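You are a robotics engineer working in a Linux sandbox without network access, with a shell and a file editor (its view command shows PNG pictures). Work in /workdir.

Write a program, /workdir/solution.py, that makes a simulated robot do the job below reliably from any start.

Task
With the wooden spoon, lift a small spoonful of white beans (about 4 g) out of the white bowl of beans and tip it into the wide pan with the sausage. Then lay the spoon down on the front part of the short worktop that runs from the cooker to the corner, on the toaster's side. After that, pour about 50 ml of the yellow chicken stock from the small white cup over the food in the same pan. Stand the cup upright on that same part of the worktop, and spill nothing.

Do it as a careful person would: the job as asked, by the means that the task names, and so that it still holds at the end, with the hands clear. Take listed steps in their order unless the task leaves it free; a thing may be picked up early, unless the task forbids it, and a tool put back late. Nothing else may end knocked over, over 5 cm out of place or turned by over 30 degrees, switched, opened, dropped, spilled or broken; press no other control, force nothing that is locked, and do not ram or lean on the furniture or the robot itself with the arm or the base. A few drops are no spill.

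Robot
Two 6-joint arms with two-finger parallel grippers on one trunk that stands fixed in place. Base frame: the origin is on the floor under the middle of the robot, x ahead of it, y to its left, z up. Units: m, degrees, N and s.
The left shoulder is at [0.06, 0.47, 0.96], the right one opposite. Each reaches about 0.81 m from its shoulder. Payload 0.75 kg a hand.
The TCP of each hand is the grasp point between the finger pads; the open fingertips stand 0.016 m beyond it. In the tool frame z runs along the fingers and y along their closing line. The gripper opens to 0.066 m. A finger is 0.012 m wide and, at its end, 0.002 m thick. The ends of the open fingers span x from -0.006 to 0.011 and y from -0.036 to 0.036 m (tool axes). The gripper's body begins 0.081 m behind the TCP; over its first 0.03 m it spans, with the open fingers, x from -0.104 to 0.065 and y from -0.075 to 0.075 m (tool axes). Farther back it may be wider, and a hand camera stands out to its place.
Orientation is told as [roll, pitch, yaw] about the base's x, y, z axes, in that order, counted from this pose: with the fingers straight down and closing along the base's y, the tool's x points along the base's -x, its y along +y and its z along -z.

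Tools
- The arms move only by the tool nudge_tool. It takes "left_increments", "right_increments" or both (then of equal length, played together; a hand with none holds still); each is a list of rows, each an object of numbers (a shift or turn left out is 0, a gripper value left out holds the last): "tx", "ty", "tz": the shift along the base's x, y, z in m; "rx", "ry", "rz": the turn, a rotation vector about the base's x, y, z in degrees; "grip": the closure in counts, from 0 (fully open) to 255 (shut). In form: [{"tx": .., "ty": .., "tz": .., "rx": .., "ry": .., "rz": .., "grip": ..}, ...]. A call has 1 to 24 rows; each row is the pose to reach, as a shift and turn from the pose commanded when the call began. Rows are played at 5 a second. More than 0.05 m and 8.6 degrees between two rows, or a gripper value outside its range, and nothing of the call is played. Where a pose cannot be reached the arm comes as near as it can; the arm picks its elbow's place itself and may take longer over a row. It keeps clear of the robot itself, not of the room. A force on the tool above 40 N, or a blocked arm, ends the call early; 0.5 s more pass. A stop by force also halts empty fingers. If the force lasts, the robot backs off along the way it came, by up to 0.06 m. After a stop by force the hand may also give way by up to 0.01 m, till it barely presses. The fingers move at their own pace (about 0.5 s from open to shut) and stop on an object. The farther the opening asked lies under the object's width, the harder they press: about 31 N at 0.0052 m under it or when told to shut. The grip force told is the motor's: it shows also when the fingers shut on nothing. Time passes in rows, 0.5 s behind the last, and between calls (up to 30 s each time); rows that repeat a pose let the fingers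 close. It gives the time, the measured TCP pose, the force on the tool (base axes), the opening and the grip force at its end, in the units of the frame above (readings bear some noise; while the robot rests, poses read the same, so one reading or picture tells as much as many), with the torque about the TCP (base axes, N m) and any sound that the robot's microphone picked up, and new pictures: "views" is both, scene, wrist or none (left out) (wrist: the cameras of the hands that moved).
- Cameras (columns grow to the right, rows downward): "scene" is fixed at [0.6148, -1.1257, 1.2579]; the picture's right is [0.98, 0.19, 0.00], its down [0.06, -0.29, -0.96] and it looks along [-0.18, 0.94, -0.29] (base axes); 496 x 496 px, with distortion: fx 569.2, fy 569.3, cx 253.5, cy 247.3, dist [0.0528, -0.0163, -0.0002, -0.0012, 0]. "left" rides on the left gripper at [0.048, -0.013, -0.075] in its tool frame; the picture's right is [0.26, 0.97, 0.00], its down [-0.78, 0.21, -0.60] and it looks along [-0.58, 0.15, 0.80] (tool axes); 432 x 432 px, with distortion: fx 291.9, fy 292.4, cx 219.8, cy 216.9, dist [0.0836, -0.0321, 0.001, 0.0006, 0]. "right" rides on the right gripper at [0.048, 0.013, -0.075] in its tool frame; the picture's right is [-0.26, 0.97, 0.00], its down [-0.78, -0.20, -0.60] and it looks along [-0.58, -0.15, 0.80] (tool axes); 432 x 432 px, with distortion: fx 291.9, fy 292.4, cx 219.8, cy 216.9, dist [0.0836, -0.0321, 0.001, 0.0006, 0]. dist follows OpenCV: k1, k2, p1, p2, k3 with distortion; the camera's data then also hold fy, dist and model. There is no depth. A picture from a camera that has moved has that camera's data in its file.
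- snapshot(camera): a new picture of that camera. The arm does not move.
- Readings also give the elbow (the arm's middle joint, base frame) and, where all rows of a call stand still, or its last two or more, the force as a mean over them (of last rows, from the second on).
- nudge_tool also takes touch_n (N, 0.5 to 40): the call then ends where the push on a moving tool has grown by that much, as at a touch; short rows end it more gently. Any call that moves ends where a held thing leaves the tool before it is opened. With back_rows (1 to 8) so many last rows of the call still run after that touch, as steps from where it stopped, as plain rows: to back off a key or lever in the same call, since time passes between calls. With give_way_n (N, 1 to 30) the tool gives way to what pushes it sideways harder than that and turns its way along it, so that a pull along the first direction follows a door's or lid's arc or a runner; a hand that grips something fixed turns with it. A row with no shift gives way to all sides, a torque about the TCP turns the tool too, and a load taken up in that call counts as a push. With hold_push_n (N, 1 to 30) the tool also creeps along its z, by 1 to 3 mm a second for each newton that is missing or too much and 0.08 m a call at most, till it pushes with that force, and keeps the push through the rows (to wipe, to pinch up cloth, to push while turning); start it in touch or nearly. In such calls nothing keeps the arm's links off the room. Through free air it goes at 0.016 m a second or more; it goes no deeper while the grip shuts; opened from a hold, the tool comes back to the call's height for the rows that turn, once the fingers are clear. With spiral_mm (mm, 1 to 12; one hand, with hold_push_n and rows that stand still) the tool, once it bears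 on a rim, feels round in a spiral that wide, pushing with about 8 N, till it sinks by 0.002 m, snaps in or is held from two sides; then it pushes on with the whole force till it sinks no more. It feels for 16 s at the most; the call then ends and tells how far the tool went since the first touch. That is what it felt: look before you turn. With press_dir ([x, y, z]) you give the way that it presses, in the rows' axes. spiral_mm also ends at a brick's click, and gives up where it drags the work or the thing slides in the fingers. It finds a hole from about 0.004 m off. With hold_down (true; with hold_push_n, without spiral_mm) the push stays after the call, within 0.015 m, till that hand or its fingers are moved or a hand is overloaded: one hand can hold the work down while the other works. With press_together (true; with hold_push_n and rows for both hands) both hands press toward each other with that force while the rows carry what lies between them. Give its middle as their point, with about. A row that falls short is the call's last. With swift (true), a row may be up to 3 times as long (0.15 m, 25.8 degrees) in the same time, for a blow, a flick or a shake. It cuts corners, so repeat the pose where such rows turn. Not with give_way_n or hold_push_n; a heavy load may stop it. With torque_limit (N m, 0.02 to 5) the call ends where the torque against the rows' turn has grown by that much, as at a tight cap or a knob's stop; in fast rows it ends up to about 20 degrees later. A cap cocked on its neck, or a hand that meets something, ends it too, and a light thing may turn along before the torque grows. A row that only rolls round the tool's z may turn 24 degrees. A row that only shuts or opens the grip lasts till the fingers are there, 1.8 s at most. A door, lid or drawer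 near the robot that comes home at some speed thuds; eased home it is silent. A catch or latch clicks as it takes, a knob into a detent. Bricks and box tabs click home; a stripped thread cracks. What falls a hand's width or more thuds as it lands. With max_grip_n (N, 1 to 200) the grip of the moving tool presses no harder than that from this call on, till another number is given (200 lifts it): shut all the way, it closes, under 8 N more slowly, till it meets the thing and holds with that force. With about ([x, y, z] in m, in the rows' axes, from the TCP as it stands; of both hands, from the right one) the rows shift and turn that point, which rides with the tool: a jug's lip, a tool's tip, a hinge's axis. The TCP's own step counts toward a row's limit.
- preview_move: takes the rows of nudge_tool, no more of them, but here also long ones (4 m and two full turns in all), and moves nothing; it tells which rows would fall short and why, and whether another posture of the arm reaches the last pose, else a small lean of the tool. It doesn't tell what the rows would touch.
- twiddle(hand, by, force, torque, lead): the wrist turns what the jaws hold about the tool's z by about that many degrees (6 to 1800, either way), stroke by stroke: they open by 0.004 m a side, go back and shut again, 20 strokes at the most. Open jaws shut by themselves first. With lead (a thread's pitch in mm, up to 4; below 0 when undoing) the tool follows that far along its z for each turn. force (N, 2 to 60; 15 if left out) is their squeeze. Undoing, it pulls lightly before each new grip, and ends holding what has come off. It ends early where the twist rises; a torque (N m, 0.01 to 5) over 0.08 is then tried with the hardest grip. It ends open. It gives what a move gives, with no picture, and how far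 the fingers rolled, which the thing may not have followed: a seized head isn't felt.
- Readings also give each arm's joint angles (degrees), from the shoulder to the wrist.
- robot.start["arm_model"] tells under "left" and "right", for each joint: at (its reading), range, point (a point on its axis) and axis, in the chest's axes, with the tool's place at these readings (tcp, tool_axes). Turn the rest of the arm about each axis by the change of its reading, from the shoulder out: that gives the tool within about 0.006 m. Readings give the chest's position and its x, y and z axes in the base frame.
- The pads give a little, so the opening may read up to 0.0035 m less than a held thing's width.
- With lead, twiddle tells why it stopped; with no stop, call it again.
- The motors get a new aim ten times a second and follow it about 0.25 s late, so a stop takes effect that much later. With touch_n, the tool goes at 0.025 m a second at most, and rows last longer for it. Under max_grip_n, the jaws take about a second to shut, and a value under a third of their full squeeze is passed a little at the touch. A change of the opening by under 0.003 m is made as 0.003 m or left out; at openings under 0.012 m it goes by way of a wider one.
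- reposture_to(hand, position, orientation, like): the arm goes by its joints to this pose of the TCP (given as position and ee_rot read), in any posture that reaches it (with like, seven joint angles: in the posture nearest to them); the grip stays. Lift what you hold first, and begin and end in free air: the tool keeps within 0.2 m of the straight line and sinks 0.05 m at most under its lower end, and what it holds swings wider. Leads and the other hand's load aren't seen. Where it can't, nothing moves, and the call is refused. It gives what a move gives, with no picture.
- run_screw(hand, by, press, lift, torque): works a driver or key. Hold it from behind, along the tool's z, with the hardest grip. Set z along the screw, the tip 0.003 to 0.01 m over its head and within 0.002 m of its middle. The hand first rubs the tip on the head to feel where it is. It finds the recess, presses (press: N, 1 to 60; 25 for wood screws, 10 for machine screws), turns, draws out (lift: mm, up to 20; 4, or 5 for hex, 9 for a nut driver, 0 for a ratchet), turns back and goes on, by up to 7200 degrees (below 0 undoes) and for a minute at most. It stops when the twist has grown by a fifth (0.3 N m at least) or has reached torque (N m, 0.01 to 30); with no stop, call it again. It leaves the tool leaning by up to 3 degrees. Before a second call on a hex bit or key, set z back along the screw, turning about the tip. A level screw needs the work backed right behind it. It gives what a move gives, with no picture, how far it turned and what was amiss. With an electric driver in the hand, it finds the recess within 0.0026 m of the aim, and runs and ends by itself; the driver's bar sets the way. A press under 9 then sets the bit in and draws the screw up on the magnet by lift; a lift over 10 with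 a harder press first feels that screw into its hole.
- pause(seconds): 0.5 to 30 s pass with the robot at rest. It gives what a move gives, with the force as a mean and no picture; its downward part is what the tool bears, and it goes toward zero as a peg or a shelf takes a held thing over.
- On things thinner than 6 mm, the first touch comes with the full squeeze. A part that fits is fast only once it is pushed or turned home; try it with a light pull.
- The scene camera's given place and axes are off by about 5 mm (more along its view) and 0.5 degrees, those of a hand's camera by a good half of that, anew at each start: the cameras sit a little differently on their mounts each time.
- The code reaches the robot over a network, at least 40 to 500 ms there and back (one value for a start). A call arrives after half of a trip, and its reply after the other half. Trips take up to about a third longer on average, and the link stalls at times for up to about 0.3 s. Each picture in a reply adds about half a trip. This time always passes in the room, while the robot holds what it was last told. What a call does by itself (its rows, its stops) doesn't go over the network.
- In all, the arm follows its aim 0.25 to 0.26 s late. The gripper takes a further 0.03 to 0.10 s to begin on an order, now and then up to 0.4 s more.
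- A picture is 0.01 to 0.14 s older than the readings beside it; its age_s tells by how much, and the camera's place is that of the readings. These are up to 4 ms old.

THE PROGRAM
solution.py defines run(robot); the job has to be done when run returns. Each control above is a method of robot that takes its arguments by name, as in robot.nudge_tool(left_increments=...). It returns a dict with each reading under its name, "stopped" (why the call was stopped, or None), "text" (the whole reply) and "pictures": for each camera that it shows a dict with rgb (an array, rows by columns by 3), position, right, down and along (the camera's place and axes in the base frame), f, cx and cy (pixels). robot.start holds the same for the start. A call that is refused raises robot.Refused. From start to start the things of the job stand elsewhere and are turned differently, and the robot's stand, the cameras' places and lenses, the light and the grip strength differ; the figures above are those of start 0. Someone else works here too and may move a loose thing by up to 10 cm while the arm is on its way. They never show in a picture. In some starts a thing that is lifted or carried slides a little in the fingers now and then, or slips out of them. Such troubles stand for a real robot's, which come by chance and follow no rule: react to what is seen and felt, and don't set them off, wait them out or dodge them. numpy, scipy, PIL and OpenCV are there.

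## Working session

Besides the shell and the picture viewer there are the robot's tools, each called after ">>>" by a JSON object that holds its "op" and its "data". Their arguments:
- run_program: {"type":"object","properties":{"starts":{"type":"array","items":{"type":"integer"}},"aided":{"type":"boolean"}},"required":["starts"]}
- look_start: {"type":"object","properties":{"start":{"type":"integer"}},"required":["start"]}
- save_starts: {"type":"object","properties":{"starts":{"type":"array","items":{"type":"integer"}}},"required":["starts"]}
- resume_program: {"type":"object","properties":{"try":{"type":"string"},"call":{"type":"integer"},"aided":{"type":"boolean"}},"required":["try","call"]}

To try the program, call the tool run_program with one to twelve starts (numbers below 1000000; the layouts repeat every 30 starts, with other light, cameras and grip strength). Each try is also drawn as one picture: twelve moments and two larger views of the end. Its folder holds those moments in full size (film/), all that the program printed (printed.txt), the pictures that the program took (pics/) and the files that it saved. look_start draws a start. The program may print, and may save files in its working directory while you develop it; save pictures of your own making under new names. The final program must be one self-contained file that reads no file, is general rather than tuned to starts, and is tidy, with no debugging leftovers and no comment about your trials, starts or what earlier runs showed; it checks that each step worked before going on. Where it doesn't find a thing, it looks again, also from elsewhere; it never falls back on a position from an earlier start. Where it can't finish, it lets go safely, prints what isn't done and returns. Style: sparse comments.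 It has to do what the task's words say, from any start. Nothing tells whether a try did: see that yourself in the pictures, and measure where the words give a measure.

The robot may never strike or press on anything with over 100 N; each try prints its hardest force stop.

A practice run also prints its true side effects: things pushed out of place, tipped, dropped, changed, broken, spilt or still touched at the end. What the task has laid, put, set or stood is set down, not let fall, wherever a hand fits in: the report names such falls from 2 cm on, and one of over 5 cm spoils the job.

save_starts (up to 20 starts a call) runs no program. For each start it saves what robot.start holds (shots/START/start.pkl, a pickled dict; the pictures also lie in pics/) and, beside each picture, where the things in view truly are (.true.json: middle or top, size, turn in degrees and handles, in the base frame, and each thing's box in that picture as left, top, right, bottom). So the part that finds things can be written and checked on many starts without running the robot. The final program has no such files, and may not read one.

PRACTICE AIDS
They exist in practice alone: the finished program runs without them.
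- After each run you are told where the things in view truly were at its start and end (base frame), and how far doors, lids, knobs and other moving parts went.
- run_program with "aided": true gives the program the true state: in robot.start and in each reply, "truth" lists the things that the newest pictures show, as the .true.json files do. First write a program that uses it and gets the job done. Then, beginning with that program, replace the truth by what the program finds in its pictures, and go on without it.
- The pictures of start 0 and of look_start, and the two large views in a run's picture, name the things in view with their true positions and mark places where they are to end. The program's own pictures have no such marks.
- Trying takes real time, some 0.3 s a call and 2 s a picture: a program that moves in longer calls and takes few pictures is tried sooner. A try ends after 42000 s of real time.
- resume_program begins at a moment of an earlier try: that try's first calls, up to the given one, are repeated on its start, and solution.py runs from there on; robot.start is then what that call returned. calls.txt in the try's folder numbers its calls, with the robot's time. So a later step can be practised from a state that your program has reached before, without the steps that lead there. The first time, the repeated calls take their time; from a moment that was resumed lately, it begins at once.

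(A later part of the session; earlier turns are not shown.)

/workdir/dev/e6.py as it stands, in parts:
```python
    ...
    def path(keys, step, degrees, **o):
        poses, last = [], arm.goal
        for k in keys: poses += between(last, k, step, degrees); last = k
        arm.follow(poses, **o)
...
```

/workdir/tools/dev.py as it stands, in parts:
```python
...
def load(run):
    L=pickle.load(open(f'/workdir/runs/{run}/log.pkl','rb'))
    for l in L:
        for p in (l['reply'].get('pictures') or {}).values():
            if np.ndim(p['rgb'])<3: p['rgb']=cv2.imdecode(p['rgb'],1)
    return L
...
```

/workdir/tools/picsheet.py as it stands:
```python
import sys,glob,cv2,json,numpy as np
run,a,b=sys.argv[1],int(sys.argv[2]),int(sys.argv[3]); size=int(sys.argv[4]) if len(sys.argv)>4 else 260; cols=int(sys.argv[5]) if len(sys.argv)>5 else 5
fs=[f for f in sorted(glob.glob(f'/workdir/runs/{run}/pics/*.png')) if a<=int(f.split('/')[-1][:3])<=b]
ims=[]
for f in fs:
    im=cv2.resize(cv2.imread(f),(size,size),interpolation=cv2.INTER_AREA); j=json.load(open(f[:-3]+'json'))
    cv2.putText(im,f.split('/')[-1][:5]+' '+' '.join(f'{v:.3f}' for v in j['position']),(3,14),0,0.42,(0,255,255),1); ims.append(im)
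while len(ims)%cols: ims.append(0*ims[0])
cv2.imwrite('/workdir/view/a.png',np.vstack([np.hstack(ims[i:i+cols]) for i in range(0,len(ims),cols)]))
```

```bash
cd /workdir && sed -n 620,1130p solution.py
```

```text
def count_beans(dish):
    """The number of beans on the spoon's head, reckoned both by their bright middles and by their area."""
    x, y = np.moveaxis(DISH.xy / [HEAD_LENGTH / 2, HEAD_WIDTH / 2], 2, 0)
    out = np.hypot(x, y / (1 + 0.115 * x))
    r, _, b = np.moveaxis(cv2.GaussianBlur(dish, (0, 0), 1.5) + 6, 2, 0)
    pale = np.log(b / r)
    pale -= np.percentile(pale[out < 0.9], 30)
    beans = grow(shrink((pale > 0.25) & (b > 1.1 * np.percentile(b[out < 0.9], 30)) & (out < 1.0) & (x > -0.8), 7), 7)
    bumps = (cv2.GaussianBlur(np.log(b), (0, 0), 4) - cv2.GaussianBlur(np.log(b), (0, 0), 9) > 0.24) & (out < 0.92)
    beans = np.any([np.zeros_like(beans)] + [blob for blob in blobs(beans, 160) if bumps[blob].any()], 0)
    relief = b * beans / np.percentile(b[beans], 90) if beans.any() else 0 * b
    relief = cv2.GaussianBlur(relief, (0, 0), 5) - cv2.GaussianBlur(relief, (0, 0), 9)
    middles = (relief >= cv2.dilate(relief, cv2.getStructuringElement(cv2.MORPH_ELLIPSE, (19, 19)))) & (relief > 0.04) & beans
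    return (1 + OVERLAP) * (middles.sum() + beans.sum() * DISH.step ** 2 / BEAN_AREA) / 2


# ---------------------------------------------------------------- the cup

BORE, DEPTH = 0.0217, 0.067


def headroom(picture, foot):
    """How far the stock stands under the rim of the standing cup, or None.

    The stock shows as a lens, bounded by the near side of the rim and by its own far edge.
    """
    rim = foot + Z * (CUP_HEIGHT - 0.0005)
    away = (rim - picture.eye)[:2] / (picture.eye[2] - rim[2])

    def outline(v):
        x, y, depth = np.split(v, 3, -1)
        half = np.arccos(np.clip(np.linalg.norm(away) * depth / (2 * BORE), 0, 0.9))
        t = np.radians(bearing(away) + np.repeat([0, 180], 30)) + half * np.tile(np.linspace(-0.8, 0.8, 30), 2)
        z = rim[2] - depth * np.repeat([1, 0], 30)
        return [picture.project(np.stack([x + BORE * np.cos(t - d), y + BORE * np.sin(t - d), z], -1)) for d in (0, 0.01)]

    _, green, blue = cv2.split(cv2.morphologyEx(cv2.GaussianBlur(picture.rgb, (0, 0), 0.6), cv2.MORPH_OPEN, np.ones((3, 3))))
    white = (blue + 8) / (green + 8)
    guesses = lattice([*rim[:2], 0.035], (0.0028, 0.0028, 0.03), (9, 9, 51))
    guesses = guesses[guesses[:, 2] * np.linalg.norm(away) < 1.8 * BORE]
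    guess = guesses[np.clip(contrast(np.log(white), *outline(guesses), 2), -0.1, 0.8).sum(1).argmax()]
    v, good = fit_outline(white, outline, guess, np.array([0.002, 0.002, 0.005]), (2.5, 2.5), 0.025)
    return v[2] if min(good[:30].mean(), good[30:].mean()) > 0.5 else None


def headroom_after(tilt):
    """How far under the rim the stock stands again after the cup was tilted so far."""
    u = np.linspace(-1, 1, 201)
    return np.average(np.minimum(BORE * (1 - u) * np.tan(np.radians(tilt)), DEPTH), weights=np.sqrt(1 - u * u))


def millilitres(drop):
    return 1e6 * np.pi * BORE ** 2 * drop


GRIP_HEIGHT, GRIP_POINT = 0.03, np.array([PAD, 0, -0.016])


def hold_pose(hold):
    """The cup's foot and axes in the tool frame, from its shift on the pads, the hand's lean and its roll."""
    hold = np.asarray(hold, float)
    R = DOWN @ Rotation.from_euler('YX', hold[..., 3:] * [1, -1], degrees=True).as_matrix()
    return GRIP_POINT + np.einsum('...ij,...j->...i', R, hold[..., :3] - Z * GRIP_HEIGHT), R


def cup_outline(picture, holds, part=slice(None)):
    """For each hold: pixels on the cup's sides, rim and foot, and pixels just ahead of them."""
    foot, R = hold_pose(holds)
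    eye = np.einsum('ni,nij->nj', picture.to_tool(picture.eye) - foot, R)
    s = np.linspace(-0.9, 0.9, 20) + np.array([[0], [0.01]])
    side, one = np.interp(s, (-1, 1), (0.008, 0.071)), np.ones_like(s)
    height = np.hstack([side, 0.0715 * one, 0.079 - side, 0.0005 + 0.004 * s ** 4])[:, None, part]
    angle = (np.arctan2(eye[:, 1:2], eye[:, :1])
             + np.hstack([one, -s, -one, s])[:, None, part] * np.arccos(CUP_RADIUS / np.hypot(eye[:, :1], eye[:, 1:2])))
    radius = np.interp(height, (0.0005, 0.003, 0.008, 0.07), (0.021, 0.0232, 0.024, CUP_RADIUS))
    points = np.stack([radius * np.cos(angle), radius * np.sin(angle), height + 0 * angle], -1)
    return picture.project(points @ (picture.hand[1] @ R).swapaxes(1, 2) + picture.from_tool(foot)[:, None])


def fit_hold(picture, guess, spans, heights=None):
    """How the cup sits in the fingers, and the share of its outline that was seen.

    It is sought within the spans of the guess, or of the guess shifted to each of the heights. Only sharp edges
    round a smooth face count, as the hand throws soft shadows and the food is full of edges.
    """
    image = np.log(cv2.GaussianBlur(picture.rgb[..., 1:].mean(2), (0, 0), 1.0) + 15)
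    sides, steps = np.arange(80) // 20 % 2 == 0, np.array([0.001, 0.0004, 0.0002, 1.5, 0.75])

    def in_view(pixels):
        return ((pixels > 6) & (pixels < len(image) - 7)).all(-1)

    def scores(holds, part):
        outline = cup_outline(picture, holds, part)
        near, far = (cv2.blur(contrast(image, *outline, reach), (5, 1)) for reach in (2, 6))
        rough = sum(np.clip(np.abs(contrast(image, *outline, 2, aside)) - 0.06, 0, 0.1) for aside in (14, 22))
        sharp = np.clip(np.abs(near) - 0.5 * np.abs(far - near), 0, 0.1)
        return (sharp - rough - 0.04 * in_view(outline[0])).sum(1) - np.abs(holds - guess) @ [10, 30, 8, 0.01, 0]

    def search(hold, height, span, part):
        holds = lattice(np.r_[hold[:2], height, hold[3:]], span, 2 * np.ceil(span / steps).astype(int) + 1)
        return holds[scores(holds, part).argmax()]

    def refine(start):
        around = cup_outline(picture, start + np.eye(6, 5) * steps).transpose(0, 2, 3, 1)
        here, slopes = around[..., 5], (around[..., :5] - around[..., 5:]) / steps
        hold, good = fit_outline(image, lambda v: here + slopes @ (v - start), start,
                                 np.array([0.001, 0.0005, 0.001, 1.5, 1]), (3,), 0.012, signed=False)
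        visible = max(45, in_view(cup_outline(picture, hold[None])[0]).sum())
        return hold, good.sum() / visible, good[~sides].reshape(2, -1).mean(1).max()

    heights, across = heights or guess[2:3], np.multiply(spans, [1, 1, 0, 1, 1])
    lines = [search(guess, guess[2], 0.4 * across, sides)] + [search(guess, h, across, sides) for h in heights[::3]]
    along = np.array([0.001, 0, spans[2], 1.5, 0])
    fits = [refine(guess)] + [refine(search(line, h, along, ~sides)) for line, h in product(lines, heights)]
    holds, seen, end_seen = map(np.array, zip(*fits))
    return fits[(scores(holds, slice(None)) + 5 * (seen + end_seen)).argmax()][:2]


# ---------------------------------------------------------------- keeping clear

def box(xs, ys, zs):
    return np.stack(np.meshgrid(xs, ys, zs), -1).reshape(-1, 3)


BODY = np.vstack([box((-0.027, 0.027), np.linspace(-0.077, 0.077, 9), (-0.081, -0.111)),
                  box((-0.11, -0.06), (-0.025, 0.025), (-0.1, -0.155)),
                  box((0.035, 0.067), (-0.005, 0.033), (-0.07, -0.11)),
                  box((-0.03, 0.03), (-0.03, 0.03), np.linspace(-0.13, -0.23, 5))])


def hand_shape(opening):
    """Points that wrap the hand, in the tool frame."""
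    return np.vstack([BODY] + [box((-0.006 - 0.15 * back, 0.011 + 0.1 * back),
                                   np.array([-1, 1]) * (opening / 2 + 0.003 + 0.3 * back), 0.016 - back)
                               for back in np.linspace(0, 0.09, 7)])


def placed(pose, points):
    return pose[0] + points @ pose[1].T


class Room:
    """The worktop's edges, the line behind which it is crowded, and where things were last seen."""

    def __init__(self, front, side):
        self.front, self.side, self.back = front, side, front + 0.275
        self.bowl = self.cup = self.spoon = self.pan = None

    def on_front(self, p):
        return 0.03 < p[0] - self.front < 0.3 and 0.03 < self.side - p[1] < 0.48

    def solids(self, points):
        """For each thing: its name, how far the points lie beside it, and its height."""
        x, y, _ = points.T
        yield 'back', np.maximum(self.back - x, y - self.side + 0.04), 1.11
        yield 'robot', apart(points, SHOULDER['right']) - 0.07, 1.3
        if self.bowl is not None:
            yield 'bowl', apart(points, self.bowl) - BOWL_RADIUS, TOP + BOWL_HEIGHT
        if self.cup is not None:
            yield 'cup', apart(points, self.cup) - CUP_RADIUS, TOP + CUP_HEIGHT
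        if self.spoon is not None:
            head, way = self.spoon
            along = np.clip((points - head) @ way, HEAD_LENGTH / 2 - SPOON_LENGTH, 0.012)
            half = np.where(along > -0.02, HEAD_WIDTH / 2, 0.007)
            yield 'spoon', apart(points, head + along[:, None] * way) - half, head[2] + 0.004
        if self.pan is not None:
            r = apart(points, self.pan)
            sector = 0.82 * np.abs(y - self.pan[1]) - 0.57 * np.abs(x - self.pan[0])
            yield 'pan', r - PAN_RADIUS, FOOD_TOP
            yield 'pan', np.abs(r - PAN_RADIUS + 0.003) - 0.008, PAN_RIM
            yield 'pan', np.max([PAN_RADIUS - r, r - 0.47, sector], 0), np.interp(r, (0.16, 0.3), (0.995, 1.02))

    def sunk(self, points, margin, skip=()):
        """How far the points have to rise to stay the margin clear of all things but those named."""
        return max((height + margin - points[:, 2])[beside < margin].max(initial=-1.0)
                   for name, beside, height in self.solids(points) if name not in skip)


# ---------------------------------------------------------------- moving

OPEN, SHUT = 0, 255
FRICTION = np.array([0.15, 0.85, 0.45, 0.2, 0.2, 0.1])


def counts_for(opening):
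    return round(SHUT * (1 - opening / 0.066))


def between(a, b, step=0.03, degrees=6.0):
    """Poses on the straight way from a to b, without a."""
    shift, w = b[0] - a[0], rotvec(b[1] @ a[1].T)
    n = int(np.ceil(max(1, np.linalg.norm(shift) / step, np.linalg.norm(w) / degrees)))
    return [(a[0] + shift * k / n, spin(w * k / n) @ a[1]) for k in range(1, n + 1)]


def raised(pose, by):
    return pose[0] + Z * by, pose[1]


def backed(pose, by):
    return pose[0] - pose[1][:, 2] * by, pose[1]


class Arm:
    """An arm, moved in true poses."""

    def __init__(self, robot, side):
        self.robot, self.side, self.reply, self.model = robot, side, robot.start, Model(side)
        self.lead, self.trim = np.zeros(6), np.zeros(6)
        self.home, self.holds = self.read, None
        self.start_anew()

    def start_anew(self):
        self.order = self.read
        self.aimed = inverse(self.side, *self.order)

    @property
    def read(self):
        return read_pose(self.reply, self.side)

    @property
    def pose(self):
        return self.model.true(*self.read)

    @property
    def goal(self):
        return self.model.true(*forward(self.side, self.aimed))

    @property
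    def heading(self):
        return bearing(np.cross(self.goal[1][:, 1], Z))

    @property
    def width(self):
        return self.reply[self.side + '_width']

    def follow(self, poses, grip=(), free=True, **touch):
        """Play the poses as rows, leading the joints by their friction and sag."""
        if not self.model.reaches(*poses, spare=-4):
            raise Trouble('a pose is out of reach')
        orders, last = [], self.order
        for pose in poses:
            q = self.model.joints(*pose)
            self.lead = np.clip(self.lead + 2 * (q - self.aimed), -FRICTION, FRICTION)
            self.aimed = q
            orders += between(last, forward(self.side, q + self.lead + self.trim), 0.048, 8.4)
            last = orders[-1]
        for first in range(0, len(orders), 24):
            part = orders[first:first + 24]
            rows = [dict(zip(('tx', 'ty', 'tz', 'rx', 'ry', 'rz'),
                             np.r_[p - self.order[0], rotvec(R @ self.order[1].T)].tolist())) for p, R in part]
            for row, counts in zip(rows, np.ravel(grip)):
                row['grip'] = int(counts)
            self.reply = self.robot.nudge_tool(**{self.side + '_increments': rows}, **touch)
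            self.order = part[-1]
            stopped = self.reply['stopped'] or ('out of reach' in self.reply['text'] and 'the arm fell short')
            if stopped:
                self.start_anew()
                if touch:
                    return
                raise (Lost if 'left the tool' in stopped else Trouble)(stopped)
        if free:
            self.trim = np.clip(self.trim + 0.7 * (self.aimed - inverse(self.side, *self.read)), -3, 3)

    def go(self, *poses, step=0.03, degrees=6.0, **options):
        """Move through the poses in straight lines."""
        poses = [self.goal, *poses]
        self.follow([p for a, b in zip(poses, poses[1:]) for p in between(a, b, step, degrees)], **options)

    def swing(self, pose, **options):
        """Move to the pose joint by joint, well above everything."""
        start, end = self.aimed, self.model.joints(*pose)
        if np.allclose(start, end, atol=0.3) and not options:
            return
        n = max(len(between(self.goal, pose, 0.036, 7.0)), int(np.abs(end - start).max() / 7))
        self.follow([self.model.true(*forward(self.side, q)) for q in np.linspace(start, end, n + 1)[1:]], **options)

    def carry(self, pose, clear, pace=1.0):
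        """Move a load smoothly round the shoulder to the pose, in as low a bow as leaves each pose clear."""
        start, base = self.goal, SHOULDER[self.side]
        a, b = (backed(end, HAND)[0] - base for end in (start, pose))
        sweep, reach = bearing(b) - bearing(a), max(np.linalg.norm(a), np.linalg.norm(b), 0.555)
        b, short = turn(Z, -sweep) @ b, rotvec(turn(Z, -sweep) @ pose[1] @ start[1].T)
        turns = [short, short - 360 * unit(short)] if np.linalg.norm(short) > 150 else [short]
        for bow, tuck, lag, w in product(np.arange(0, 0.13, 0.02), (0, 0.04, 0.08, 0.12), (1, 0.5, 2), turns):
            span = apart(start[0], pose[0]) + abs(start[0] - pose[0])[2] + 2 * bow + tuck
            poses, n = [], int(max(span / 0.02, np.linalg.norm(w) / 4 * max(lag, 1 / lag)) / pace)
            for s in 0.5 - 0.5 * np.cos(np.linspace(0, np.pi, n + 4)[1:]):
                wrist = a + (b - a) * s + (Z * bow - level(bearing(a)) * tuck) * np.sin(np.pi * s)
                wrist[:2] *= min(1, np.sqrt(max(reach ** 2 - wrist[2] ** 2, 0.01)) / np.hypot(*wrist[:2]))
                R = turn(Z, sweep * s) @ spin(w * s ** lag) @ start[1]
                poses.append(backed((base + turn(Z, sweep * s) @ wrist, R), -HAND))
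            if self.model.reaches(*poses, spare=-2) and all(map(clear, poses)):
                return self.follow(poses)
        raise Trouble('there is no free way to carry the load')

    def rise(self):
        """Go straight up, over the things on the worktop."""
        p, R = self.goal
        if p[2] < TOP + 0.13:
            self.go((at_height(p, TOP + 0.13), R), step=0.02)

    def go_home(self):
        self.swing(self.model.true(*self.home))

    def settle(self, within=0.001, tries=4):
        """Trim the order till the readings show the hand at its goal."""
        for _ in range(tries):
            (p, R), goal = self.pose, self.goal
            if np.linalg.norm(p - goal[0]) < within and np.linalg.norm(rotvec(R @ goal[1].T)) < 600 * within:
                break
            self.follow([goal])

    def set_grip(self, counts):
        self.follow([self.goal] * 3, grip=counts, free=False)
        return self.width

    def let_go(self, counts):
        """Ease the fingers off what they hold, then open them to these counts."""
        steps = [counts_for(self.width + more) for more in (-0.001, 0.0025, 0.006, 0.0095)]
        self.follow([self.goal] * 10, grip=np.repeat([*steps, counts], 2), free=False)

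    def sight(self, distance, ahead):
        """The point in the tool frame that the camera shows so far off, so far ahead of the fingers' way."""
        eye = np.array([0.05, 0.013 if self.side == 'right' else -0.013, -0.073])
        return eye + unit([-ahead, -7.7 * eye[1], 1]) * distance

    def gaze(self, target, heading, distance, lean=0, ahead=0.45):
        """The steepest pose in reach that shows the target, by default between the open fingertips."""
        for R in (aim(heading, lean + more) for more in range(0, 75, 3)):
            pose = target - R @ self.sight(distance, ahead), R
            if self.model.reaches(pose):
                return pose
        raise Trouble('no view of the place is in reach')

    def look(self):
        shot = self.robot.snapshot(camera=self.side)
        return Picture({**self.reply, 'pictures': shot['pictures']}, self.model)


# ---------------------------------------------------------------- the job

SURVEY = [(np.array(p), aim(*angles)) for p, angles in (
    ((0.33, -0.36, 1.15), (0, -6)), ((0.33, -0.27, 1.10), (-40, 0)), ((0.36, -0.2, 1.10), (-70, 10)),
    ((0.38, -0.33, 1.12), (-30, -15)), ((0.28, -0.42, 1.07), (15, 10)), ((0.33, -0.55, 1.10), (65, 0, 10)),
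    ((0.33, -0.2, 1.15), (45, -5)))]
PAN_VIEWS = [(np.array(p), aim(*angles)) for p, angles in (
    ((0.33, -0.08, 1.16), (45, 18)), ((0.29, -0.14, 1.19), (52, 22)), ((0.37, -0.16, 1.17), (65, 22)),
    ((0.25, -0.1, 1.17), (30, 22)))]
FINDERS = {'spoon': find_spoon, 'bowl': find_bowl, 'cup': find_cup, 'pan': find_pan}


def radial(p, side='right'):
    return bearing(p - SHOULDER[side])


def middle(found):
    return found[0] - found[1] * 0.06 if isinstance(found, tuple) else found


class Cook:
    """The two arms and what is known of the room."""

    def __init__(self, robot):
        self.robot, self.arm, self.helper = robot, Arm(robot, 'right'), Arm(robot, 'left')
        self.room = self.tint = self.post = self.pan_picture = None

    def survey(self):
        arm = self.arm
        pictures = [Picture(arm.reply, arm.model)]
        self.tint = pictures[0].tint()
        for shift in (0, 0.04):
            for p, R in SURVEY:
                arm.swing((p + X * shift, R))
                pictures.append(arm.look())
            model, linked = calibrate_joints(pictures, self.tint, calibrate_fingers(pictures, arm.model))
            edges = find_edges(pictures, self.tint)
            if linked >= 6 and edges:
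                break
        else:
            raise Trouble('the worktop was not recognised')
        arm.model, self.room = model, Room(*edges)
        names = 'spoon', 'bowl', 'cup'
        for name in names:
            sightings = (FINDERS[name](picture, self.tint) for picture in pictures)
            setattr(self.room, name, next((found for found in sightings if found is not None), None))
        for name in names:
            if getattr(self.room, name) is None:
                self.locate(name)
        self.sight_pan()

    def sight_pan(self):
        """Locate the pan, and picture it with the left hand to notice later if it was moved."""
        self.locate('pan')
        self.post = self.helper.gaze(self.room.pan, radial(self.room.pan, 'left') - 10, 0.38, 20, 0.25)
        self.helper.swing(self.post)
        self.pan_picture = self.helper.look()

    def pan_moved(self):
        self.helper.swing(self.post)
        picture = self.helper.look()
        shift = food_shift(self.pan_picture, picture, self.room.pan)
        if shift.any():
            self.room.pan, self.pan_picture = self.room.pan + shift, picture
        return shift.any()

    def views_of(self, spot, heading, ways):
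        for aside, distance in ways:
            try:
                yield self.arm.gaze(at_height(spot, 0.96), heading + aside, distance, -3)
            except Trouble:
                pass

    def views(self, name):
        """Poses from which to look for the thing: where it was last seen, then all over the worktop."""
        room, known = self.room, getattr(self.room, name)
        if name == 'pan':
            yield from PAN_VIEWS + SURVEY
            return
        if known is not None:
            heading = bearing(known[1]) if name == 'spoon' else radial(known)
            yield from self.views_of(middle(known), heading, ((0, 0.2), (-35, 0.23), (35, 0.23)))
        yield from SURVEY
        for along, deep in product(np.arange(0.04, 0.5, 0.085), (0.21, 0.1)):
            spot = np.array([room.front + deep, room.side - along, TOP])
            yield from self.views_of(spot, radial(spot), [(0, 0.23)])

    def locate(self, name):
        """Look for the thing; tells the picture that showed it."""
        for pose in self.views(name):
            if not self.arm.model.reaches(pose, spare=-4):
                continue
            self.arm.swing(pose, grip=OPEN)
            picture = self.arm.look()
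            found = FINDERS[name](picture, self.tint)
            if found is not None:
                setattr(self.room, name, found)
                return picture
        raise Trouble(f'the {name} is not to be seen')

    def watch(self, name):
        """Look at the thing till two looks agree; tells the last picture."""
        last = None
        for _ in range(6):
            picture = self.locate(name)
            place = middle(getattr(self.room, name))
            if last is not None and apart(place, last) < 0.004:
                return picture
            last = place
        raise Trouble(f'the {name} does not stay in one place')


class Chore:
    """Work with a thing in the right hand; points(pose) wraps hand and thing."""

    def __init__(self, cook):
        self.cook, self.arm, self.helper, self.room = cook, cook.arm, cook.helper, cook.room

    def clear(self, pose, margin, skip=()):
        return self.room.sunk(self.points(pose), margin, skip) <= 0

    def fits(self, poses, margin, skip=()):
        return self.arm.model.reaches(*poses) and all(self.clear(pose, margin, skip) for pose in poses)

    def carry(self, pose, pace=1.0):
        """Carry the thing to the pose, no nearer to anything than at the two ends."""
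        margin = next((m for m in (0.01, 0.005, 0) if all(self.clear(end, m + 0.001) for end in (self.arm.goal, pose))), -0.01)
        self.arm.carry(pose, lambda passed: self.clear(passed, margin), pace)


class Beans(Chore):
    """Spooning from the bowl."""

    WANTED = 4  # a bean weighs a gram
    LEVER, LEAN = 0.11, 20
    CARRY, RIM = 1.04, TOP + BOWL_HEIGHT
    TIP = head_rim(0.0)
    SHAPE = np.vstack([head_rim(np.radians(np.arange(0, 360, 30))), [0, 0, -0.008],
                       box(np.linspace(HEAD_LENGTH / 2 - SPOON_LENGTH, -0.04, 18), (-0.005, 0.005), -0.005)])

    def __init__(self, cook):
        super().__init__(cook)
        self.seat = self.level = None
        self.load, self.served, self.steepest, self.askew = 0, 0, 46, False
        self.scoops, self.pinch_depth = 0, 0.006

    def holding(self, point, heading, pitch=0, roll=0, part=np.zeros(3), seat=None):
        """The hand's pose that puts this part of the spoon at the point."""
        at, axes = seat_pose(self.seat if seat is None else seat)
        R = turn(Z, heading) @ turn(Y, pitch) @ turn(X, roll)
        return point - R @ part - R @ axes.T @ at, R @ axes.T

    def points(self, pose):
        return placed(pose, np.vstack([hand_shape(0.012), placed(seat_pose(self.seat), self.SHAPE)]))

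    def gauge(self):
        """Find the bowl and how high the beans lie in it."""
        arm, room = self.arm, self.room
        for aside in (55, -40, 30):
            first = self.cook.watch('bowl')
            arm.swing(arm.gaze(room.bowl + Z * 0.05, radial(room.bowl) + aside, 0.2, -3))
            self.level = bean_level([first, arm.look()], room.bowl)
            if self.level is not None:
                return
        raise Trouble('the beans are not to be seen')

    def plan_pinch(self):
        """The seat and the opening with which the fingers have room round the lying handle."""
        head, way = self.room.spoon
```

```bash
cd /workdir && sed -n 1130,1490p solution.py
```

```text
        head, way = self.room.spoon
        skip = ['spoon', 'bowl'] if head[2] > self.RIM else ['spoon']
        seats = [np.array([lever, 0, 0.01, 0, 0, roll]) for lever in np.arange(0.07, 0.175, 0.01) for roll in range(-30, 31, 10)]
        seats.sort(key=lambda seat: abs(seat[0] - self.LEVER) + abs(seat[5]) / 450)
        for margin, tried in ((0.012, 5), (0.006, 25), (0.002, None)):
            for seat, opening in product(seats[:tried], (0.04, 0.024)):
                grip = self.holding(head - Z * 0.006, bearing(way), seat=seat)
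                if (self.room.sunk(placed(grip, hand_shape(opening)), margin, skip) <= 0
                        and self.arm.model.reaches(grip, raised(grip, 0.11), spare=0)):
                    return seat, opening
        raise Trouble('there is no room for the fingers at the spoon')

    def close_in(self):
        """Bring the open fingers round the handle, looking on the way; tells whether the spoon stayed put."""
        arm, room = self.arm, self.room
        self.seat, opening = self.plan_pinch()
        for height in (0.11, 0.07, 0.025):
            head, way = room.spoon
            if height < 0.07 and opening < 0.04:
                arm.set_grip(counts_for(opening))
            pose = self.holding(head + Z * (height - 0.006), bearing(way))
            arm.swing(pose, grip=counts_for(0.04)) if height > 0.1 else arm.go(pose)
            arm.settle(0.003, 1)
            picture = arm.look()
            found, shift = find_spoon(picture, self.cook.tint), handle_shift(picture, self.cook.tint, head, way)
            if found is None and shift is None:
                return False
            room.spoon = found or (head + shift, way)
            if np.linalg.norm(room.spoon[0] - head) > 0.01:
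                return False
        grip = self.holding(room.spoon[0] - Z * self.pinch_depth, bearing(room.spoon[1]))
        arm.go(raised(grip, 0.008), step=0.012)
        arm.settle(0.0015, 2)
        try:
            arm.go(grip, step=0.004, free=False)
        except Trouble:
            self.pinch_depth -= 0.0015
            raise
        return True

    def take(self):
        """Pinch the lying handle and lift the spoon."""
        arm, room = self.arm, self.room
        for _ in range(5):
            self.cook.watch('spoon')
            if self.close_in():
                opening = arm.width
                if 0.006 < arm.set_grip(SHUT) < 0.014:
                    (p, R), across, room.spoon = raised(arm.goal, 0.01), np.cross(Z, room.spoon[1]), None
                    arm.holds, self.load = self, 0
                    free = ((p + across * d, R) for d in sorted(np.linspace(-0.05, 0.05, 11), key=abs))
                    p, R = next((pose for pose in free if self.fits([pose], 0.008)), (p, R))
                    arm.go((p, R), (at_height(p, self.CARRY + 0.015), R), step=0.015)
                    self.check_seat(True)
                    return
                arm.set_grip(counts_for(opening))
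            arm.rise()
        raise Trouble('the spoon could not be gripped')

    def check_seat(self, anew=False, picture=None):
        """Look how the spoon sits in the fingers; tells whether it has slid."""
        seat, seen = fit_seat(picture or self.arm.look(), self.cook.tint, self.seat)
        self.askew = seen < 0.5 or abs(seat[5] - self.seat[5]) > (16 if anew or picture else 25) or self.arm.width < 0.0045
        slid = seen >= 0.5 and (anew or (np.abs(seat - self.seat)[2:4] > [0.003, 2.5]).any())
        if slid:
            self.seat = np.r_[self.seat[:2], seat[2:4], self.seat[4:]]
        return slid

    def sits_well(self, within=8):
        lever, _, depth, lean, _, roll = self.seat
        return (not self.askew and self.arm.width > 0.0053 and depth < 0.005
                and (lever, roll) == (self.LEVER, 0) and abs(lean - self.LEAN) < within)

    def sight_bowl(self):
        """Look past the spoon's handle whether the bowl is still in its place, else find it from higher up."""
        arm, room = self.arm, self.room
        for distance in (0.19, 0.26, 0.28, 0.3, 0.26, 0.3):
            ways = product((0, -10, -20, -30)[:1 if self.load else 4], (0, 0.03, 0.06), (70, 55, 40, 85, 20, 0))
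            views = ((room.bowl + Z * BOWL_HEIGHT - X * back, self.holding(Z, heading, pitch)[1]) for pitch, back, heading in ways)
            poses = ((target - R @ arm.sight(distance, 0.15), R) for target, R in views)
            self.carry(next((pose for pose in poses if self.fits([pose], 0.012)), arm.goal))
            picture = arm.look()
            found, seen = fit_china(picture, room.bowl, BOWL_SHAPE, 0.012)
            found = found if seen > 0.25 else find_bowl(picture, self.cook.tint, 0.3)
            if found is not None:
                moved, room.bowl = apart(found, room.bowl), found
                if moved < 0.005:
                    self.check_seat(picture=picture)
                    return
        raise Trouble('the bowl is not to be seen')

    def plan_rest(self, seat):
        """Where the spoon can lie across the bowl's rim: the middle of its head, and its heading."""
        bowl = self.room.bowl
        for margin in (0.02, 0.012, 0.006, 0.002):
            for heading, aside in product(sorted(range(-130, 141, 5), key=lambda h: abs(h - 65)), (0.005, 0.015, 0.03)):
                head = at_height(bowl + level(heading) * 0.12 + level(heading + 90) * aside * np.sign(heading), self.RIM + 0.007)
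                poses = [self.holding(head + Z * h, heading, seat=s) for h in (0, 0.035) for s in (self.seat, seat)]
                if self.fits(poses[:1], margin, ['bowl']) and self.arm.model.reaches(*poses):
                    return head, heading
        raise Trouble('there is no room to rest the spoon on the bowl')

    def reseat(self):
        """Rest the spoon across the bowl and take its handle deep between the fingers."""
        arm = self.arm
        seat = np.array([self.LEVER, 0, 0.001, self.LEAN, 0, 0])
        head, heading = self.plan_rest(seat)
        self.carry(self.holding(head + Z * 0.035, heading))
        self.check_seat()
        arm.go(self.holding(head + Z * 0.008, heading), step=0.015)
        arm.settle(0.0015, 2)
        arm.go(self.holding(head, heading), step=0.004, free=False)
        arm.set_grip(200)
        if abs(self.seat[0] - self.LEVER) > 0.005 or self.seat[5]:
            arm.set_grip(175)
        self.seat = seat
        arm.go(self.holding(head - Z * 0.002, heading), step=0.006, degrees=4)
        arm.settle(0.0015, 2)
        arm.set_grip(SHUT)
        arm.go(self.holding(head + Z * 0.035, heading), step=0.012)
        self.check_seat(True)

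    def dig(self, heading, keys):
        """Poses for the spoon's tip at so far past the bowl's middle, so high and so steep."""
        return [self.holding(at_height(self.room.bowl + level(heading) * u, z), heading, min(pitch, self.steepest),
                             part=self.TIP) for u, z, pitch in keys]

    def stroke(self, size):
        """The tip slides in along the spoon's own line, since a push from the side turns it in the fingers."""
        top, low = self.level, max(self.level - 0.013 - 0.002 * size, TOP + 0.014)
        under, end = top - low - 0.021, min(0.034 + 0.004 * size, 0.038)
        return ((-0.027, top + 0.014, 46), (under, (top + 2 * low) / 3 + 0.003, 42), ((under + end) / 2, low, 36),
                (end, low + 0.003, 31), (end + 0.002, top, 21), (end, top + 0.025, 10), (end, self.RIM + 0.02, 3))

    def rocking(self, heading):
        spot = at_height(self.room.bowl - level(heading) * 0.005, self.RIM + 0.022)
        return [self.holding(spot, heading, 5, roll) for roll in (10, -10, 0)]

    def over_bowl(self, heading):
        return self.holding(at_height(self.room.bowl, self.CARRY - 0.01), heading)

    def hover(self):
        """Bring the level spoon over the bowl, in a heading that leaves room for the work there; tells that heading."""
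        keys = (*self.stroke(6), (0.01, self.RIM - 0.004, 34))
        for margin, self.steepest in ((0.02, 46), (0.008, 46), (0.004, 42), (0.001, 38), (-0.004, 35)):
            for heading in sorted(range(-120, 131, 5), key=lambda h: abs(h - 60)):
                if self.fits([*self.dig(heading, keys), *self.rocking(heading), self.over_bowl(heading)], margin, ['bowl']):
                    self.carry(self.over_bowl(heading))
                    return heading
        raise Trouble('there is no room to spoon from the bowl')

    def scoop(self, heading, size):
        arm, keys = self.arm, self.stroke(size)
        arm.go(*self.dig(heading, keys[:1]), step=0.015, degrees=5)
        if self.check_seat():
            arm.go(*self.dig(heading, keys[:1]))
        arm.settle(0.0015, 2)
        self.load, self.scoops = self.WANTED, self.scoops + 1
        arm.go(*self.dig(heading, keys[1:]), step=0.005, degrees=2.5, free=False)
        self.check_seat()

    def shed(self, heading, pitch):
        """Rock and dip the spoon over the bowl, so that loose beans fall back."""
        rocking = [pose for pose in self.rocking(heading) if self.arm.model.reaches(pose, spare=-2)]
        self.arm.go(*rocking, *self.dig(heading, [(0.02, self.RIM + 0.01, pitch / 2)]), step=0.012, degrees=5)
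        dips = self.dig(heading, [(0.01, self.RIM - 0.004, dip) for dip in np.arange(pitch, pitch / 2, -2)])
        self.arm.go(*[next((dip for dip in dips if self.arm.model.reaches(dip, spare=-2)), dips[-1])] * 3, step=0.01, degrees=3)
        self.arm.go(*self.dig(heading, [(0.03, self.RIM + 0.02, 0)]), self.over_bowl(heading), step=0.012, degrees=5)
        if self.check_seat():
            self.arm.go(self.over_bowl(heading), step=0.012, degrees=5)

    def empty(self):
        """Turn the spoon over in the bowl, and lift it before it comes level, so that it takes no beans along."""
        if not self.load:
            return
        arm, shares = self.arm, np.linspace(0, 1, 7)
        headings = arm.heading + np.array(sorted(range(-170, 181, 10), key=abs))
        turns = (50, 55), (35, 65), (60, 35), (62, 0), (50, 0)
        for margin, (pitch, roll), heading, side in product((0.012, 0.004), turns, headings, (-1, 1)):
            down = [self.holding(at_height(self.room.bowl, self.CARRY - 0.01 - 0.027 * s) - level(heading) * 0.012 * s,
                                 heading, pitch * s, side * roll * s) for s in shares]
            back = [raised(pose, 0.03 * s) for pose, s in zip(down, shares)][::-1]
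            if self.fits(down, margin, ['bowl']) and arm.model.reaches(*back, spare=-2):
                self.carry(down[0])
                arm.go(*down, down[-1], degrees=5)
                arm.go(back[0], *back, degrees=8)
                self.load = 0
                return
        raise Trouble('there is no room to empty the spoon')

    def station(self):
        """The place over the pan, as near its middle as the level spoon gets, where the beans are counted."""
        out = radial(self.room.pan)
        for back in np.arange(0.02, 0.2, 0.01):
            spot = at_height(self.room.pan - level(out) * back, self.CARRY)
            if self.arm.model.reaches(self.holding(spot, out), spare=3):
                return spot
        raise Trouble('the pan is out of reach')

    def plan_tip(self, station):
        """Poses that lower the spoon and turn it over, so that the beans land beside the loose heap in the pan's middle."""
        pan, out, plans = self.room.pan, radial(station), []
        shares = [(s, 0) for s in (0.25, 0.5, 0.75, 1)] + [(1, s) for s in np.linspace(0.2, 1, 5)]
        for around, aside, pitch, side in product(range(100, 201, 10), (0, 20, 40), (0, 11, 22), (1, -1)):
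            head = at_height(pan + level(out - side * around) * 0.118 - level(out - side * (aside + 90 - pitch)) * 0.036, 0.97)
            poses = [self.holding(station + (head - station) * s, out - side * aside * s, pitch * s, side * 70 * roll)
                     for s, roll in shares]
            poses = [raised(pose, max(0, self.room.sunk(self.points(pose), 0.018))) for pose in poses]
            if apart(head, pan) < 0.125 and self.arm.model.reaches(*poses):
                height = np.mean([placed(pose, seat_pose(self.seat)[0])[2] for pose in poses[-4:]])
                plans.append((height + 0.5 * apart(head, pan) + 0.0001 * aside, poses))
        if not plans:
            raise Trouble('the pan is out of reach')
        return min(plans, key=lambda plan: plan[0])[1]

    def overlook(self, spot):
        """The left hand's pose for a view down on the spoon's head."""
        for lean in range(45, 75, 5):
            R = aim(radial(spot, 'left'), lean) @ turn(Z, 140)
            pose = at_height(spot, self.CARRY) - R @ self.helper.sight(0.25, 0.6), R
            if self.helper.model.reaches(pose):
                return pose
        raise Trouble('no view of the spoon is in reach')

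    def to_station(self):
        spot = self.station()
        self.carry(self.holding(spot, radial(spot)))

    def count(self):
        """Hold the spoon over the pan and count its beans with the left hand's camera."""
        for aside in (0, 0.03, -0.03):
            self.helper.swing(self.overlook(self.station() + X * aside))
            self.to_station()
            at, axes = seat_pose(self.seat)
            dish = find_dish(self.helper.look(), placed(self.arm.pose, at), self.arm.pose[1] @ axes)
            if dish is not None:
                self.load = round(count_beans(dish))
                return
        raise Trouble('the beans on the spoon are not to be seen')

    def mend_grip(self):
        """Seat the spoon anew; where it has rolled or is not made out, lay it down and pick it up first."""
        self.empty()
        if self.askew:
            self.set_down()
            self.take()
            self.sight_bowl()
        self.reseat()

    def fill(self):
        """Spoon till the load is right; a load that is a little too large gets one steeper dip first."""
        size, trim = 0, False
        for _ in range(40):
            self.sight_bowl()
            trim = not trim and 0 < self.load - self.WANTED <= 2 and self.sits_well(12)
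            if not trim and not self.sits_well():
                self.mend_grip()
            elif not trim and self.load > 1:
                self.empty()
            heading = self.hover()
            if not trim:
                self.scoop(heading, size)
            if self.sits_well(14):
                self.shed(heading, 35 if trim else 30)
            if not self.sits_well(14):
                self.empty()
                continue
            self.count()
            if abs(self.load - self.WANTED) <= (0 if self.scoops < 9 else 1 if self.scoops < 20 else 2):
                return
            if not trim:
                size = np.clip(size + np.clip((self.WANTED + 0.5 - self.load) / 3, -1, 1), -3, 6)
        raise Trouble('no spoonful of the right size could be had')

    def tip(self):
        """Turn the spoon over in the pan, and again if beans are seen to stay on it."""
        full = self.load
        for _ in range(2):
            while self.cook.pan_moved():
                self.to_station()
            start, poses = self.arm.goal, self.plan_tip(self.station())
            self.served = full
            self.arm.go(*poses, *poses[-1:] * 3, step=0.015, degrees=5)
            self.load = 0
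            self.arm.go(*poses[::-1], start, degrees=8)
            self.count()
            self.served = max(0, full - self.load)
            if not self.load:
                return
        if self.load > 1:
            raise Trouble('beans stay on the spoon')

    def serve(self):
        """Bring a spoonful of beans from the bowl into the pan."""
        if self.served:
            return
        if self.arm.holds is None:
            self.gauge()
            self.take()
        self.fill()
        self.tip()

    def put_away(self):
        """Lay the spoon down, and look that it lies on the worktop's front part."""
        for _ in range(3):
            if self.arm.holds:
                self.set_down()
            self.cook.locate('spoon')
            head, way = self.room.spoon
            if head[2] < self.RIM and self.room.on_front(head + way * (HEAD_LENGTH - SPOON_LENGTH) / 2):
                return
            self.take()
        raise Trouble('the spoon does not lie in its place')

    def set_down(self):
        """Lay the spoon on a free spot of the worktop's front part."""
        arm, room = self.arm, self.room
        self.empty()
        self.check_seat()
        spots = Grid(room.front + 0.045, room.front + 0.23, room.side - 0.41, room.side - 0.165, 0.015).points(TOP + 0.008)
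        spots = sorted(spots.reshape(-1, 3), key=lambda s: apart(s, np.array([room.front + 0.06, room.side - 0.28, 0])))
        for margin, heading, spot in product((0.025, 0.012, 0.005, 0.001), (90, 80, 100, 65), spots):
            head = spot + level(heading) * (SPOON_LENGTH - HEAD_LENGTH) / 2
            pose = self.holding(head, heading)
            if (self.fits([pose, raised(pose, self.CARRY - TOP)], margin) and self.points(pose)[:, 0].min() > room.front - 0.03
                    and room.sunk(placed(pose, hand_shape(0.024)), margin / 2) <= 0):
                break
        else:
            raise Trouble('there is no room for the spoon on the worktop')
        self.carry(self.holding(at_height(head, self.CARRY), heading))
        arm.go(self.holding(head + Z * 0.04, heading), step=0.02)
        self.check_seat()
        pose = self.holding(head, heading)
        pose = raised(pose, TOP - placed(pose, hand_shape(0.01))[:, 2].min())
        arm.go(raised(pose, 0.008), step=0.012)
        arm.settle(0.0015, 2)
        arm.go(pose, step=0.004, free=False)
        arm.let_go(counts_for(0.024))
        arm.holds, room.spoon = None, (at_height(head, TOP + HEAD_HEIGHT), level(heading))
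        arm.go(raised(pose, 0.12), step=0.02)


class Stock(Chore):
    """Pouring from the cup."""

    WANTED, SLACK, LAG = 50, 8, 4  # ml; the lag has not yet run out when the cup comes up again
    CARRY = 1.012
    # The grip is low, so that a cup that slides down still has wall between the fingers.
    HOLDS = [np.array([0, 0, (lean - 55) * 0.0003, lean, 0]) for lean in (55, 48, 40, 30)]
    HEIGHTS = 0.002, -0.012, -0.026, -0.04, -0.054
    LEAST_LEAN = 42  # a steeper hand cannot pour, but can fetch the cup to a freer place
    SHAPE = np.vstack([ring(Z * h, CUP_RADIUS, 16) for h in (0.002, 0.036, CUP_HEIGHT)])

    def __init__(self, cook):
        super().__init__(cook)
        self.hold = self.seen_hold = self.depth = self.stand = None
        self.poured, self.tipped, self.made_out = 0, False, True

    def hand_for(self, foot, R, hold=None):
        """The hand's pose that puts the cup at the foot with these axes."""
        at, axes = hold_pose(self.hold if hold is None else hold)
```

```bash
cd /workdir && sed -n 1715,1767p solution.py; cat runs/042_start208/printed.txt; grep -v -E "nudge_tool$|snapshot$" runs/042_start208/calls.txt | head; for r in runs/042_*; do echo $r $(cat $r/printed.txt) $(tail -1 $r/calls.txt); done; grep -n -E "open\(|truth|pickle|import os|#D" solution.py
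```

```text
            self.set_down()
            self.gauge()
        raise Trouble('too little stock came out of the cup')

    def put_away(self):
        """See to it that the cup stands on the worktop's front part."""
        for _ in range(4):
            if self.arm.holds:
                self.set_down()
            if self.room.cup is None:
                self.cook.watch('cup')
            if self.room.on_front(self.room.cup):
                return
            self.take()
            self.set_down()
            self.gauge()
        raise Trouble('the cup does not stand in its place')


def persist(arm, step):
    """Do the step; after a slip or another setback, begin it again from how things then stand."""
    for tries_left in range(4, -1, -1):
        try:
            return step()
        except Trouble as trouble:
            if isinstance(trouble, Lost):
                arm.holds = None
                arm.set_grip(OPEN if arm.width > 0.02 else counts_for(0.024))
            if not tries_left:
                raise
            arm.rise()


def run(robot):
    cook = Cook(robot)
    steps = ['tip the beans into the pan', 'lay the spoon down', 'pour the stock', 'stand the cup on the worktop']
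    try:
        cook.survey()
        beans, broth = Beans(cook), Stock(cook)
        for step in (beans.serve, beans.put_away, broth.serve, broth.put_away):
            persist(cook.arm, step)
            steps.pop(0)
        print(f'{beans.served} beans and {broth.poured:.0f} ml of stock went into the pan.')
    except (Trouble, robot.Refused) as trouble:
        print(f'Not done: {", ".join(steps)} ({trouble}).')
    try:
        if cook.arm.holds:
            cook.arm.holds.set_down()
        cook.arm.rise()
        cook.arm.go_home()
        cook.helper.go_home()
    except (Trouble, robot.Refused) as trouble:
        print(f'Not done: bring the hands clear ({trouble}).')
4 beans and 47 ml of stock went into the pan.
runs/042_start197 4 beans and 49 ml of stock went into the pan. 148 232.8 s nudge_tool
runs/042_start198 4 beans and 49 ml of stock went into the pan. 290 509.6 s nudge_tool
runs/042_start199 4 beans and 45 ml of stock went into the pan. 379 671.9 s nudge_tool
runs/042_start200 Not done: pour the stock, stand the cup on the worktop (the cup is not to be seen). 289 347.7 s nudge_tool
runs/042_start201 4 beans and 46 ml of stock went into the pan. 162 300.9 s nudge_tool
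runs/042_start202 4 beans and 54 ml of stock went into the pan. 370 693.6 s nudge_tool
runs/042_start203 4 beans and 54 ml of stock went into the pan. 196 348.1 s nudge_tool
runs/042_start204 4 beans and 55 ml of stock went into the pan. 181 329.4 s nudge_tool
runs/042_start205 4 beans and 49 ml of stock went into the pan. 212 383.3 s nudge_tool
runs/042_start206 4 beans and 50 ml of stock went into the pan. 345 613.2 s nudge_tool
runs/042_start207 4 beans and 50 ml of stock went into the pan. 326 686.0 s nudge_tool
runs/042_start208 4 beans and 47 ml of stock went into the pan. 216 370.1 s nudge_tool
```

```bash
cd /workdir && python3 - <<'E'
import glob,json,os
fs=sorted(glob.glob('runs/042_start208/pics/*.json'),key=lambda f:int(os.path.basename(f).split('_')[0]))
print(' | '.join(f"{os.path.basename(f)[:5]} {','.join('%.2f'%v for v in json.load(open(f))['position'])}" for f in fs))
E
python3 tools/picsheet.py 042_start208 20 75
```

```text
000_l 0.25,0.46,1.27 | 000_s 0.54,-1.09,1.44 | 000_r 0.25,-0.28,1.27 | 002_r 0.29,-0.35,1.23 | 004_r 0.30,-0.23,1.17 | 007_r 0.35,-0.14,1.16 | 009_r 0.36,-0.30,1.20 | 011_r 0.21,-0.43,1.14 | 014_r 0.31,-0.60,1.17 | 017_r 0.29,-0.22,1.22 | 020_r 0.26,-0.12,1.21 | 022_l 0.28,0.23,1.25 | 025_r 0.42,-0.44,1.14 | 027_r 0.42,-0.44,1.14 | 029_r 0.44,-0.50,1.15 | 032_r 0.37,-0.32,1.14 | 034_r 0.37,-0.31,1.14 | 036_r 0.36,-0.30,1.11 | 039_r 0.36,-0.30,1.06 | 043_r 0.36,-0.30,1.02 | 050_r 0.43,-0.44,1.14 | 052_r 0.43,-0.44,1.14 | 055_r 0.44,-0.50,1.14 | 057_r 0.36,-0.32,1.15 | 060_r 0.36,-0.32,1.15 | 063_r 0.36,-0.30,1.11 | 066_r 0.36,-0.29,1.06 | 070_r 0.36,-0.30,1.02 | 077_r 0.36,-0.30,1.12 | 085_r 0.47,-0.47,1.17 | 088_r 0.45,-0.48,1.10 | 101_r 0.46,-0.51,1.08 | 104_r 0.42,-0.57,1.14 | 110_r 0.40,-0.59,1.05 | 115_r 0.40,-0.59,1.07 | 120_l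 0.43,0.20,1.25 | 124_r 0.45,-0.51,1.15 | 130_r 0.40,-0.59,1.07 | 134_l 0.43,0.20,1.25 | 138_r 0.46,-0.52,1.15 | 145_r 0.42,-0.57,1.15 | 150_r 0.40,-0.59,1.06 | 154_r 0.40,-0.59,1.08 | 158_l 0.43,0.20,1.25 | 162_r 0.46,-0.50,1.16 | 165_r 0.42,-0.56,1.15 | 170_r 0.40,-0.59,1.06 | 174_r 0.40,-0.59,1.08 | 178_l 0.43,0.20,1.25 | 180_l 0.28,0.24,1.26 | 187_l 0.43,0.19,1.25 | 188_r 0.31,-0.07,1.09 | 192_r 0.35,-0.38,1.01 | 200_r 0.35,-0.34,1.14 | 202_r 0.26,-0.12,1.21 | 205_l 0.28,0.24,1.26 | 207_r 0.44,-0.29,1.14 | 209_r 0.44,-0.30,1.14 | 211_r 0.45,-0.28,1.13 | 214_r 0.40,-0.25,1.03 | 218_r 0.46,-0.26,0.93 | 221_r 0.46,-0.26,0.93 | 223_r 0.46,-0.26,0.95 | 226_r 0.46,-0.26,0.97 | 228_r 0.46,-0.26,0.99 | 230_r 0.45,-0.26,1.01 | 232_r 0.45,-0.26,1.03 | 234_l 0.28,0.24,1.26 | 235_r 0.33,0.05,1.06 | 239_r 0.32,0.06,1.01 | 243_r 0.33,0.05,1.06 | 245_r 0.45,-0.19,1.03 | 247_r 0.45,-0.20,0.95 | 253_r 0.40,-0.26,1.14
```

View /workdir/runs/042_start208/film.png

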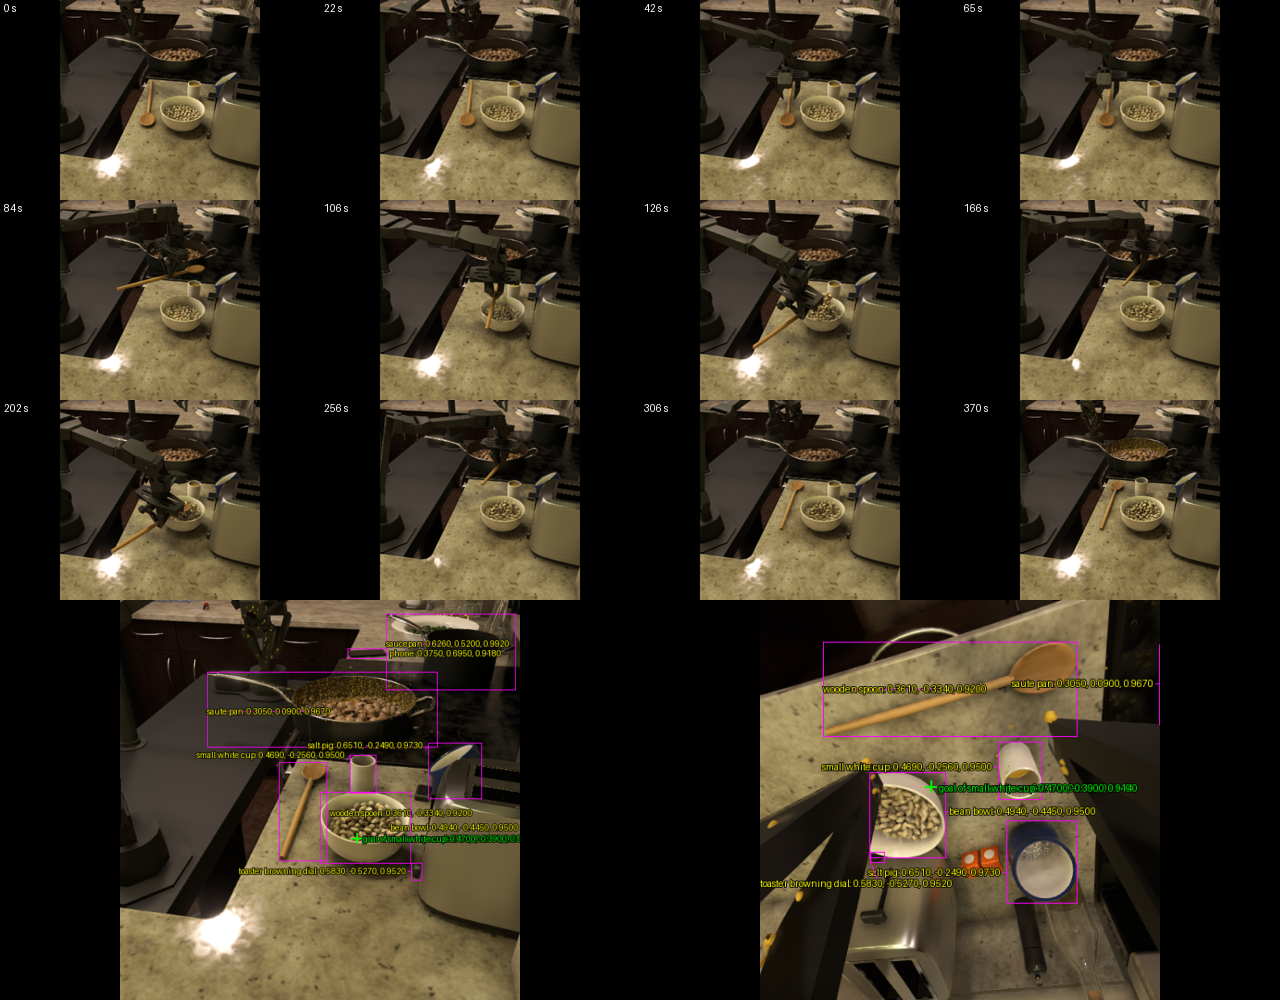

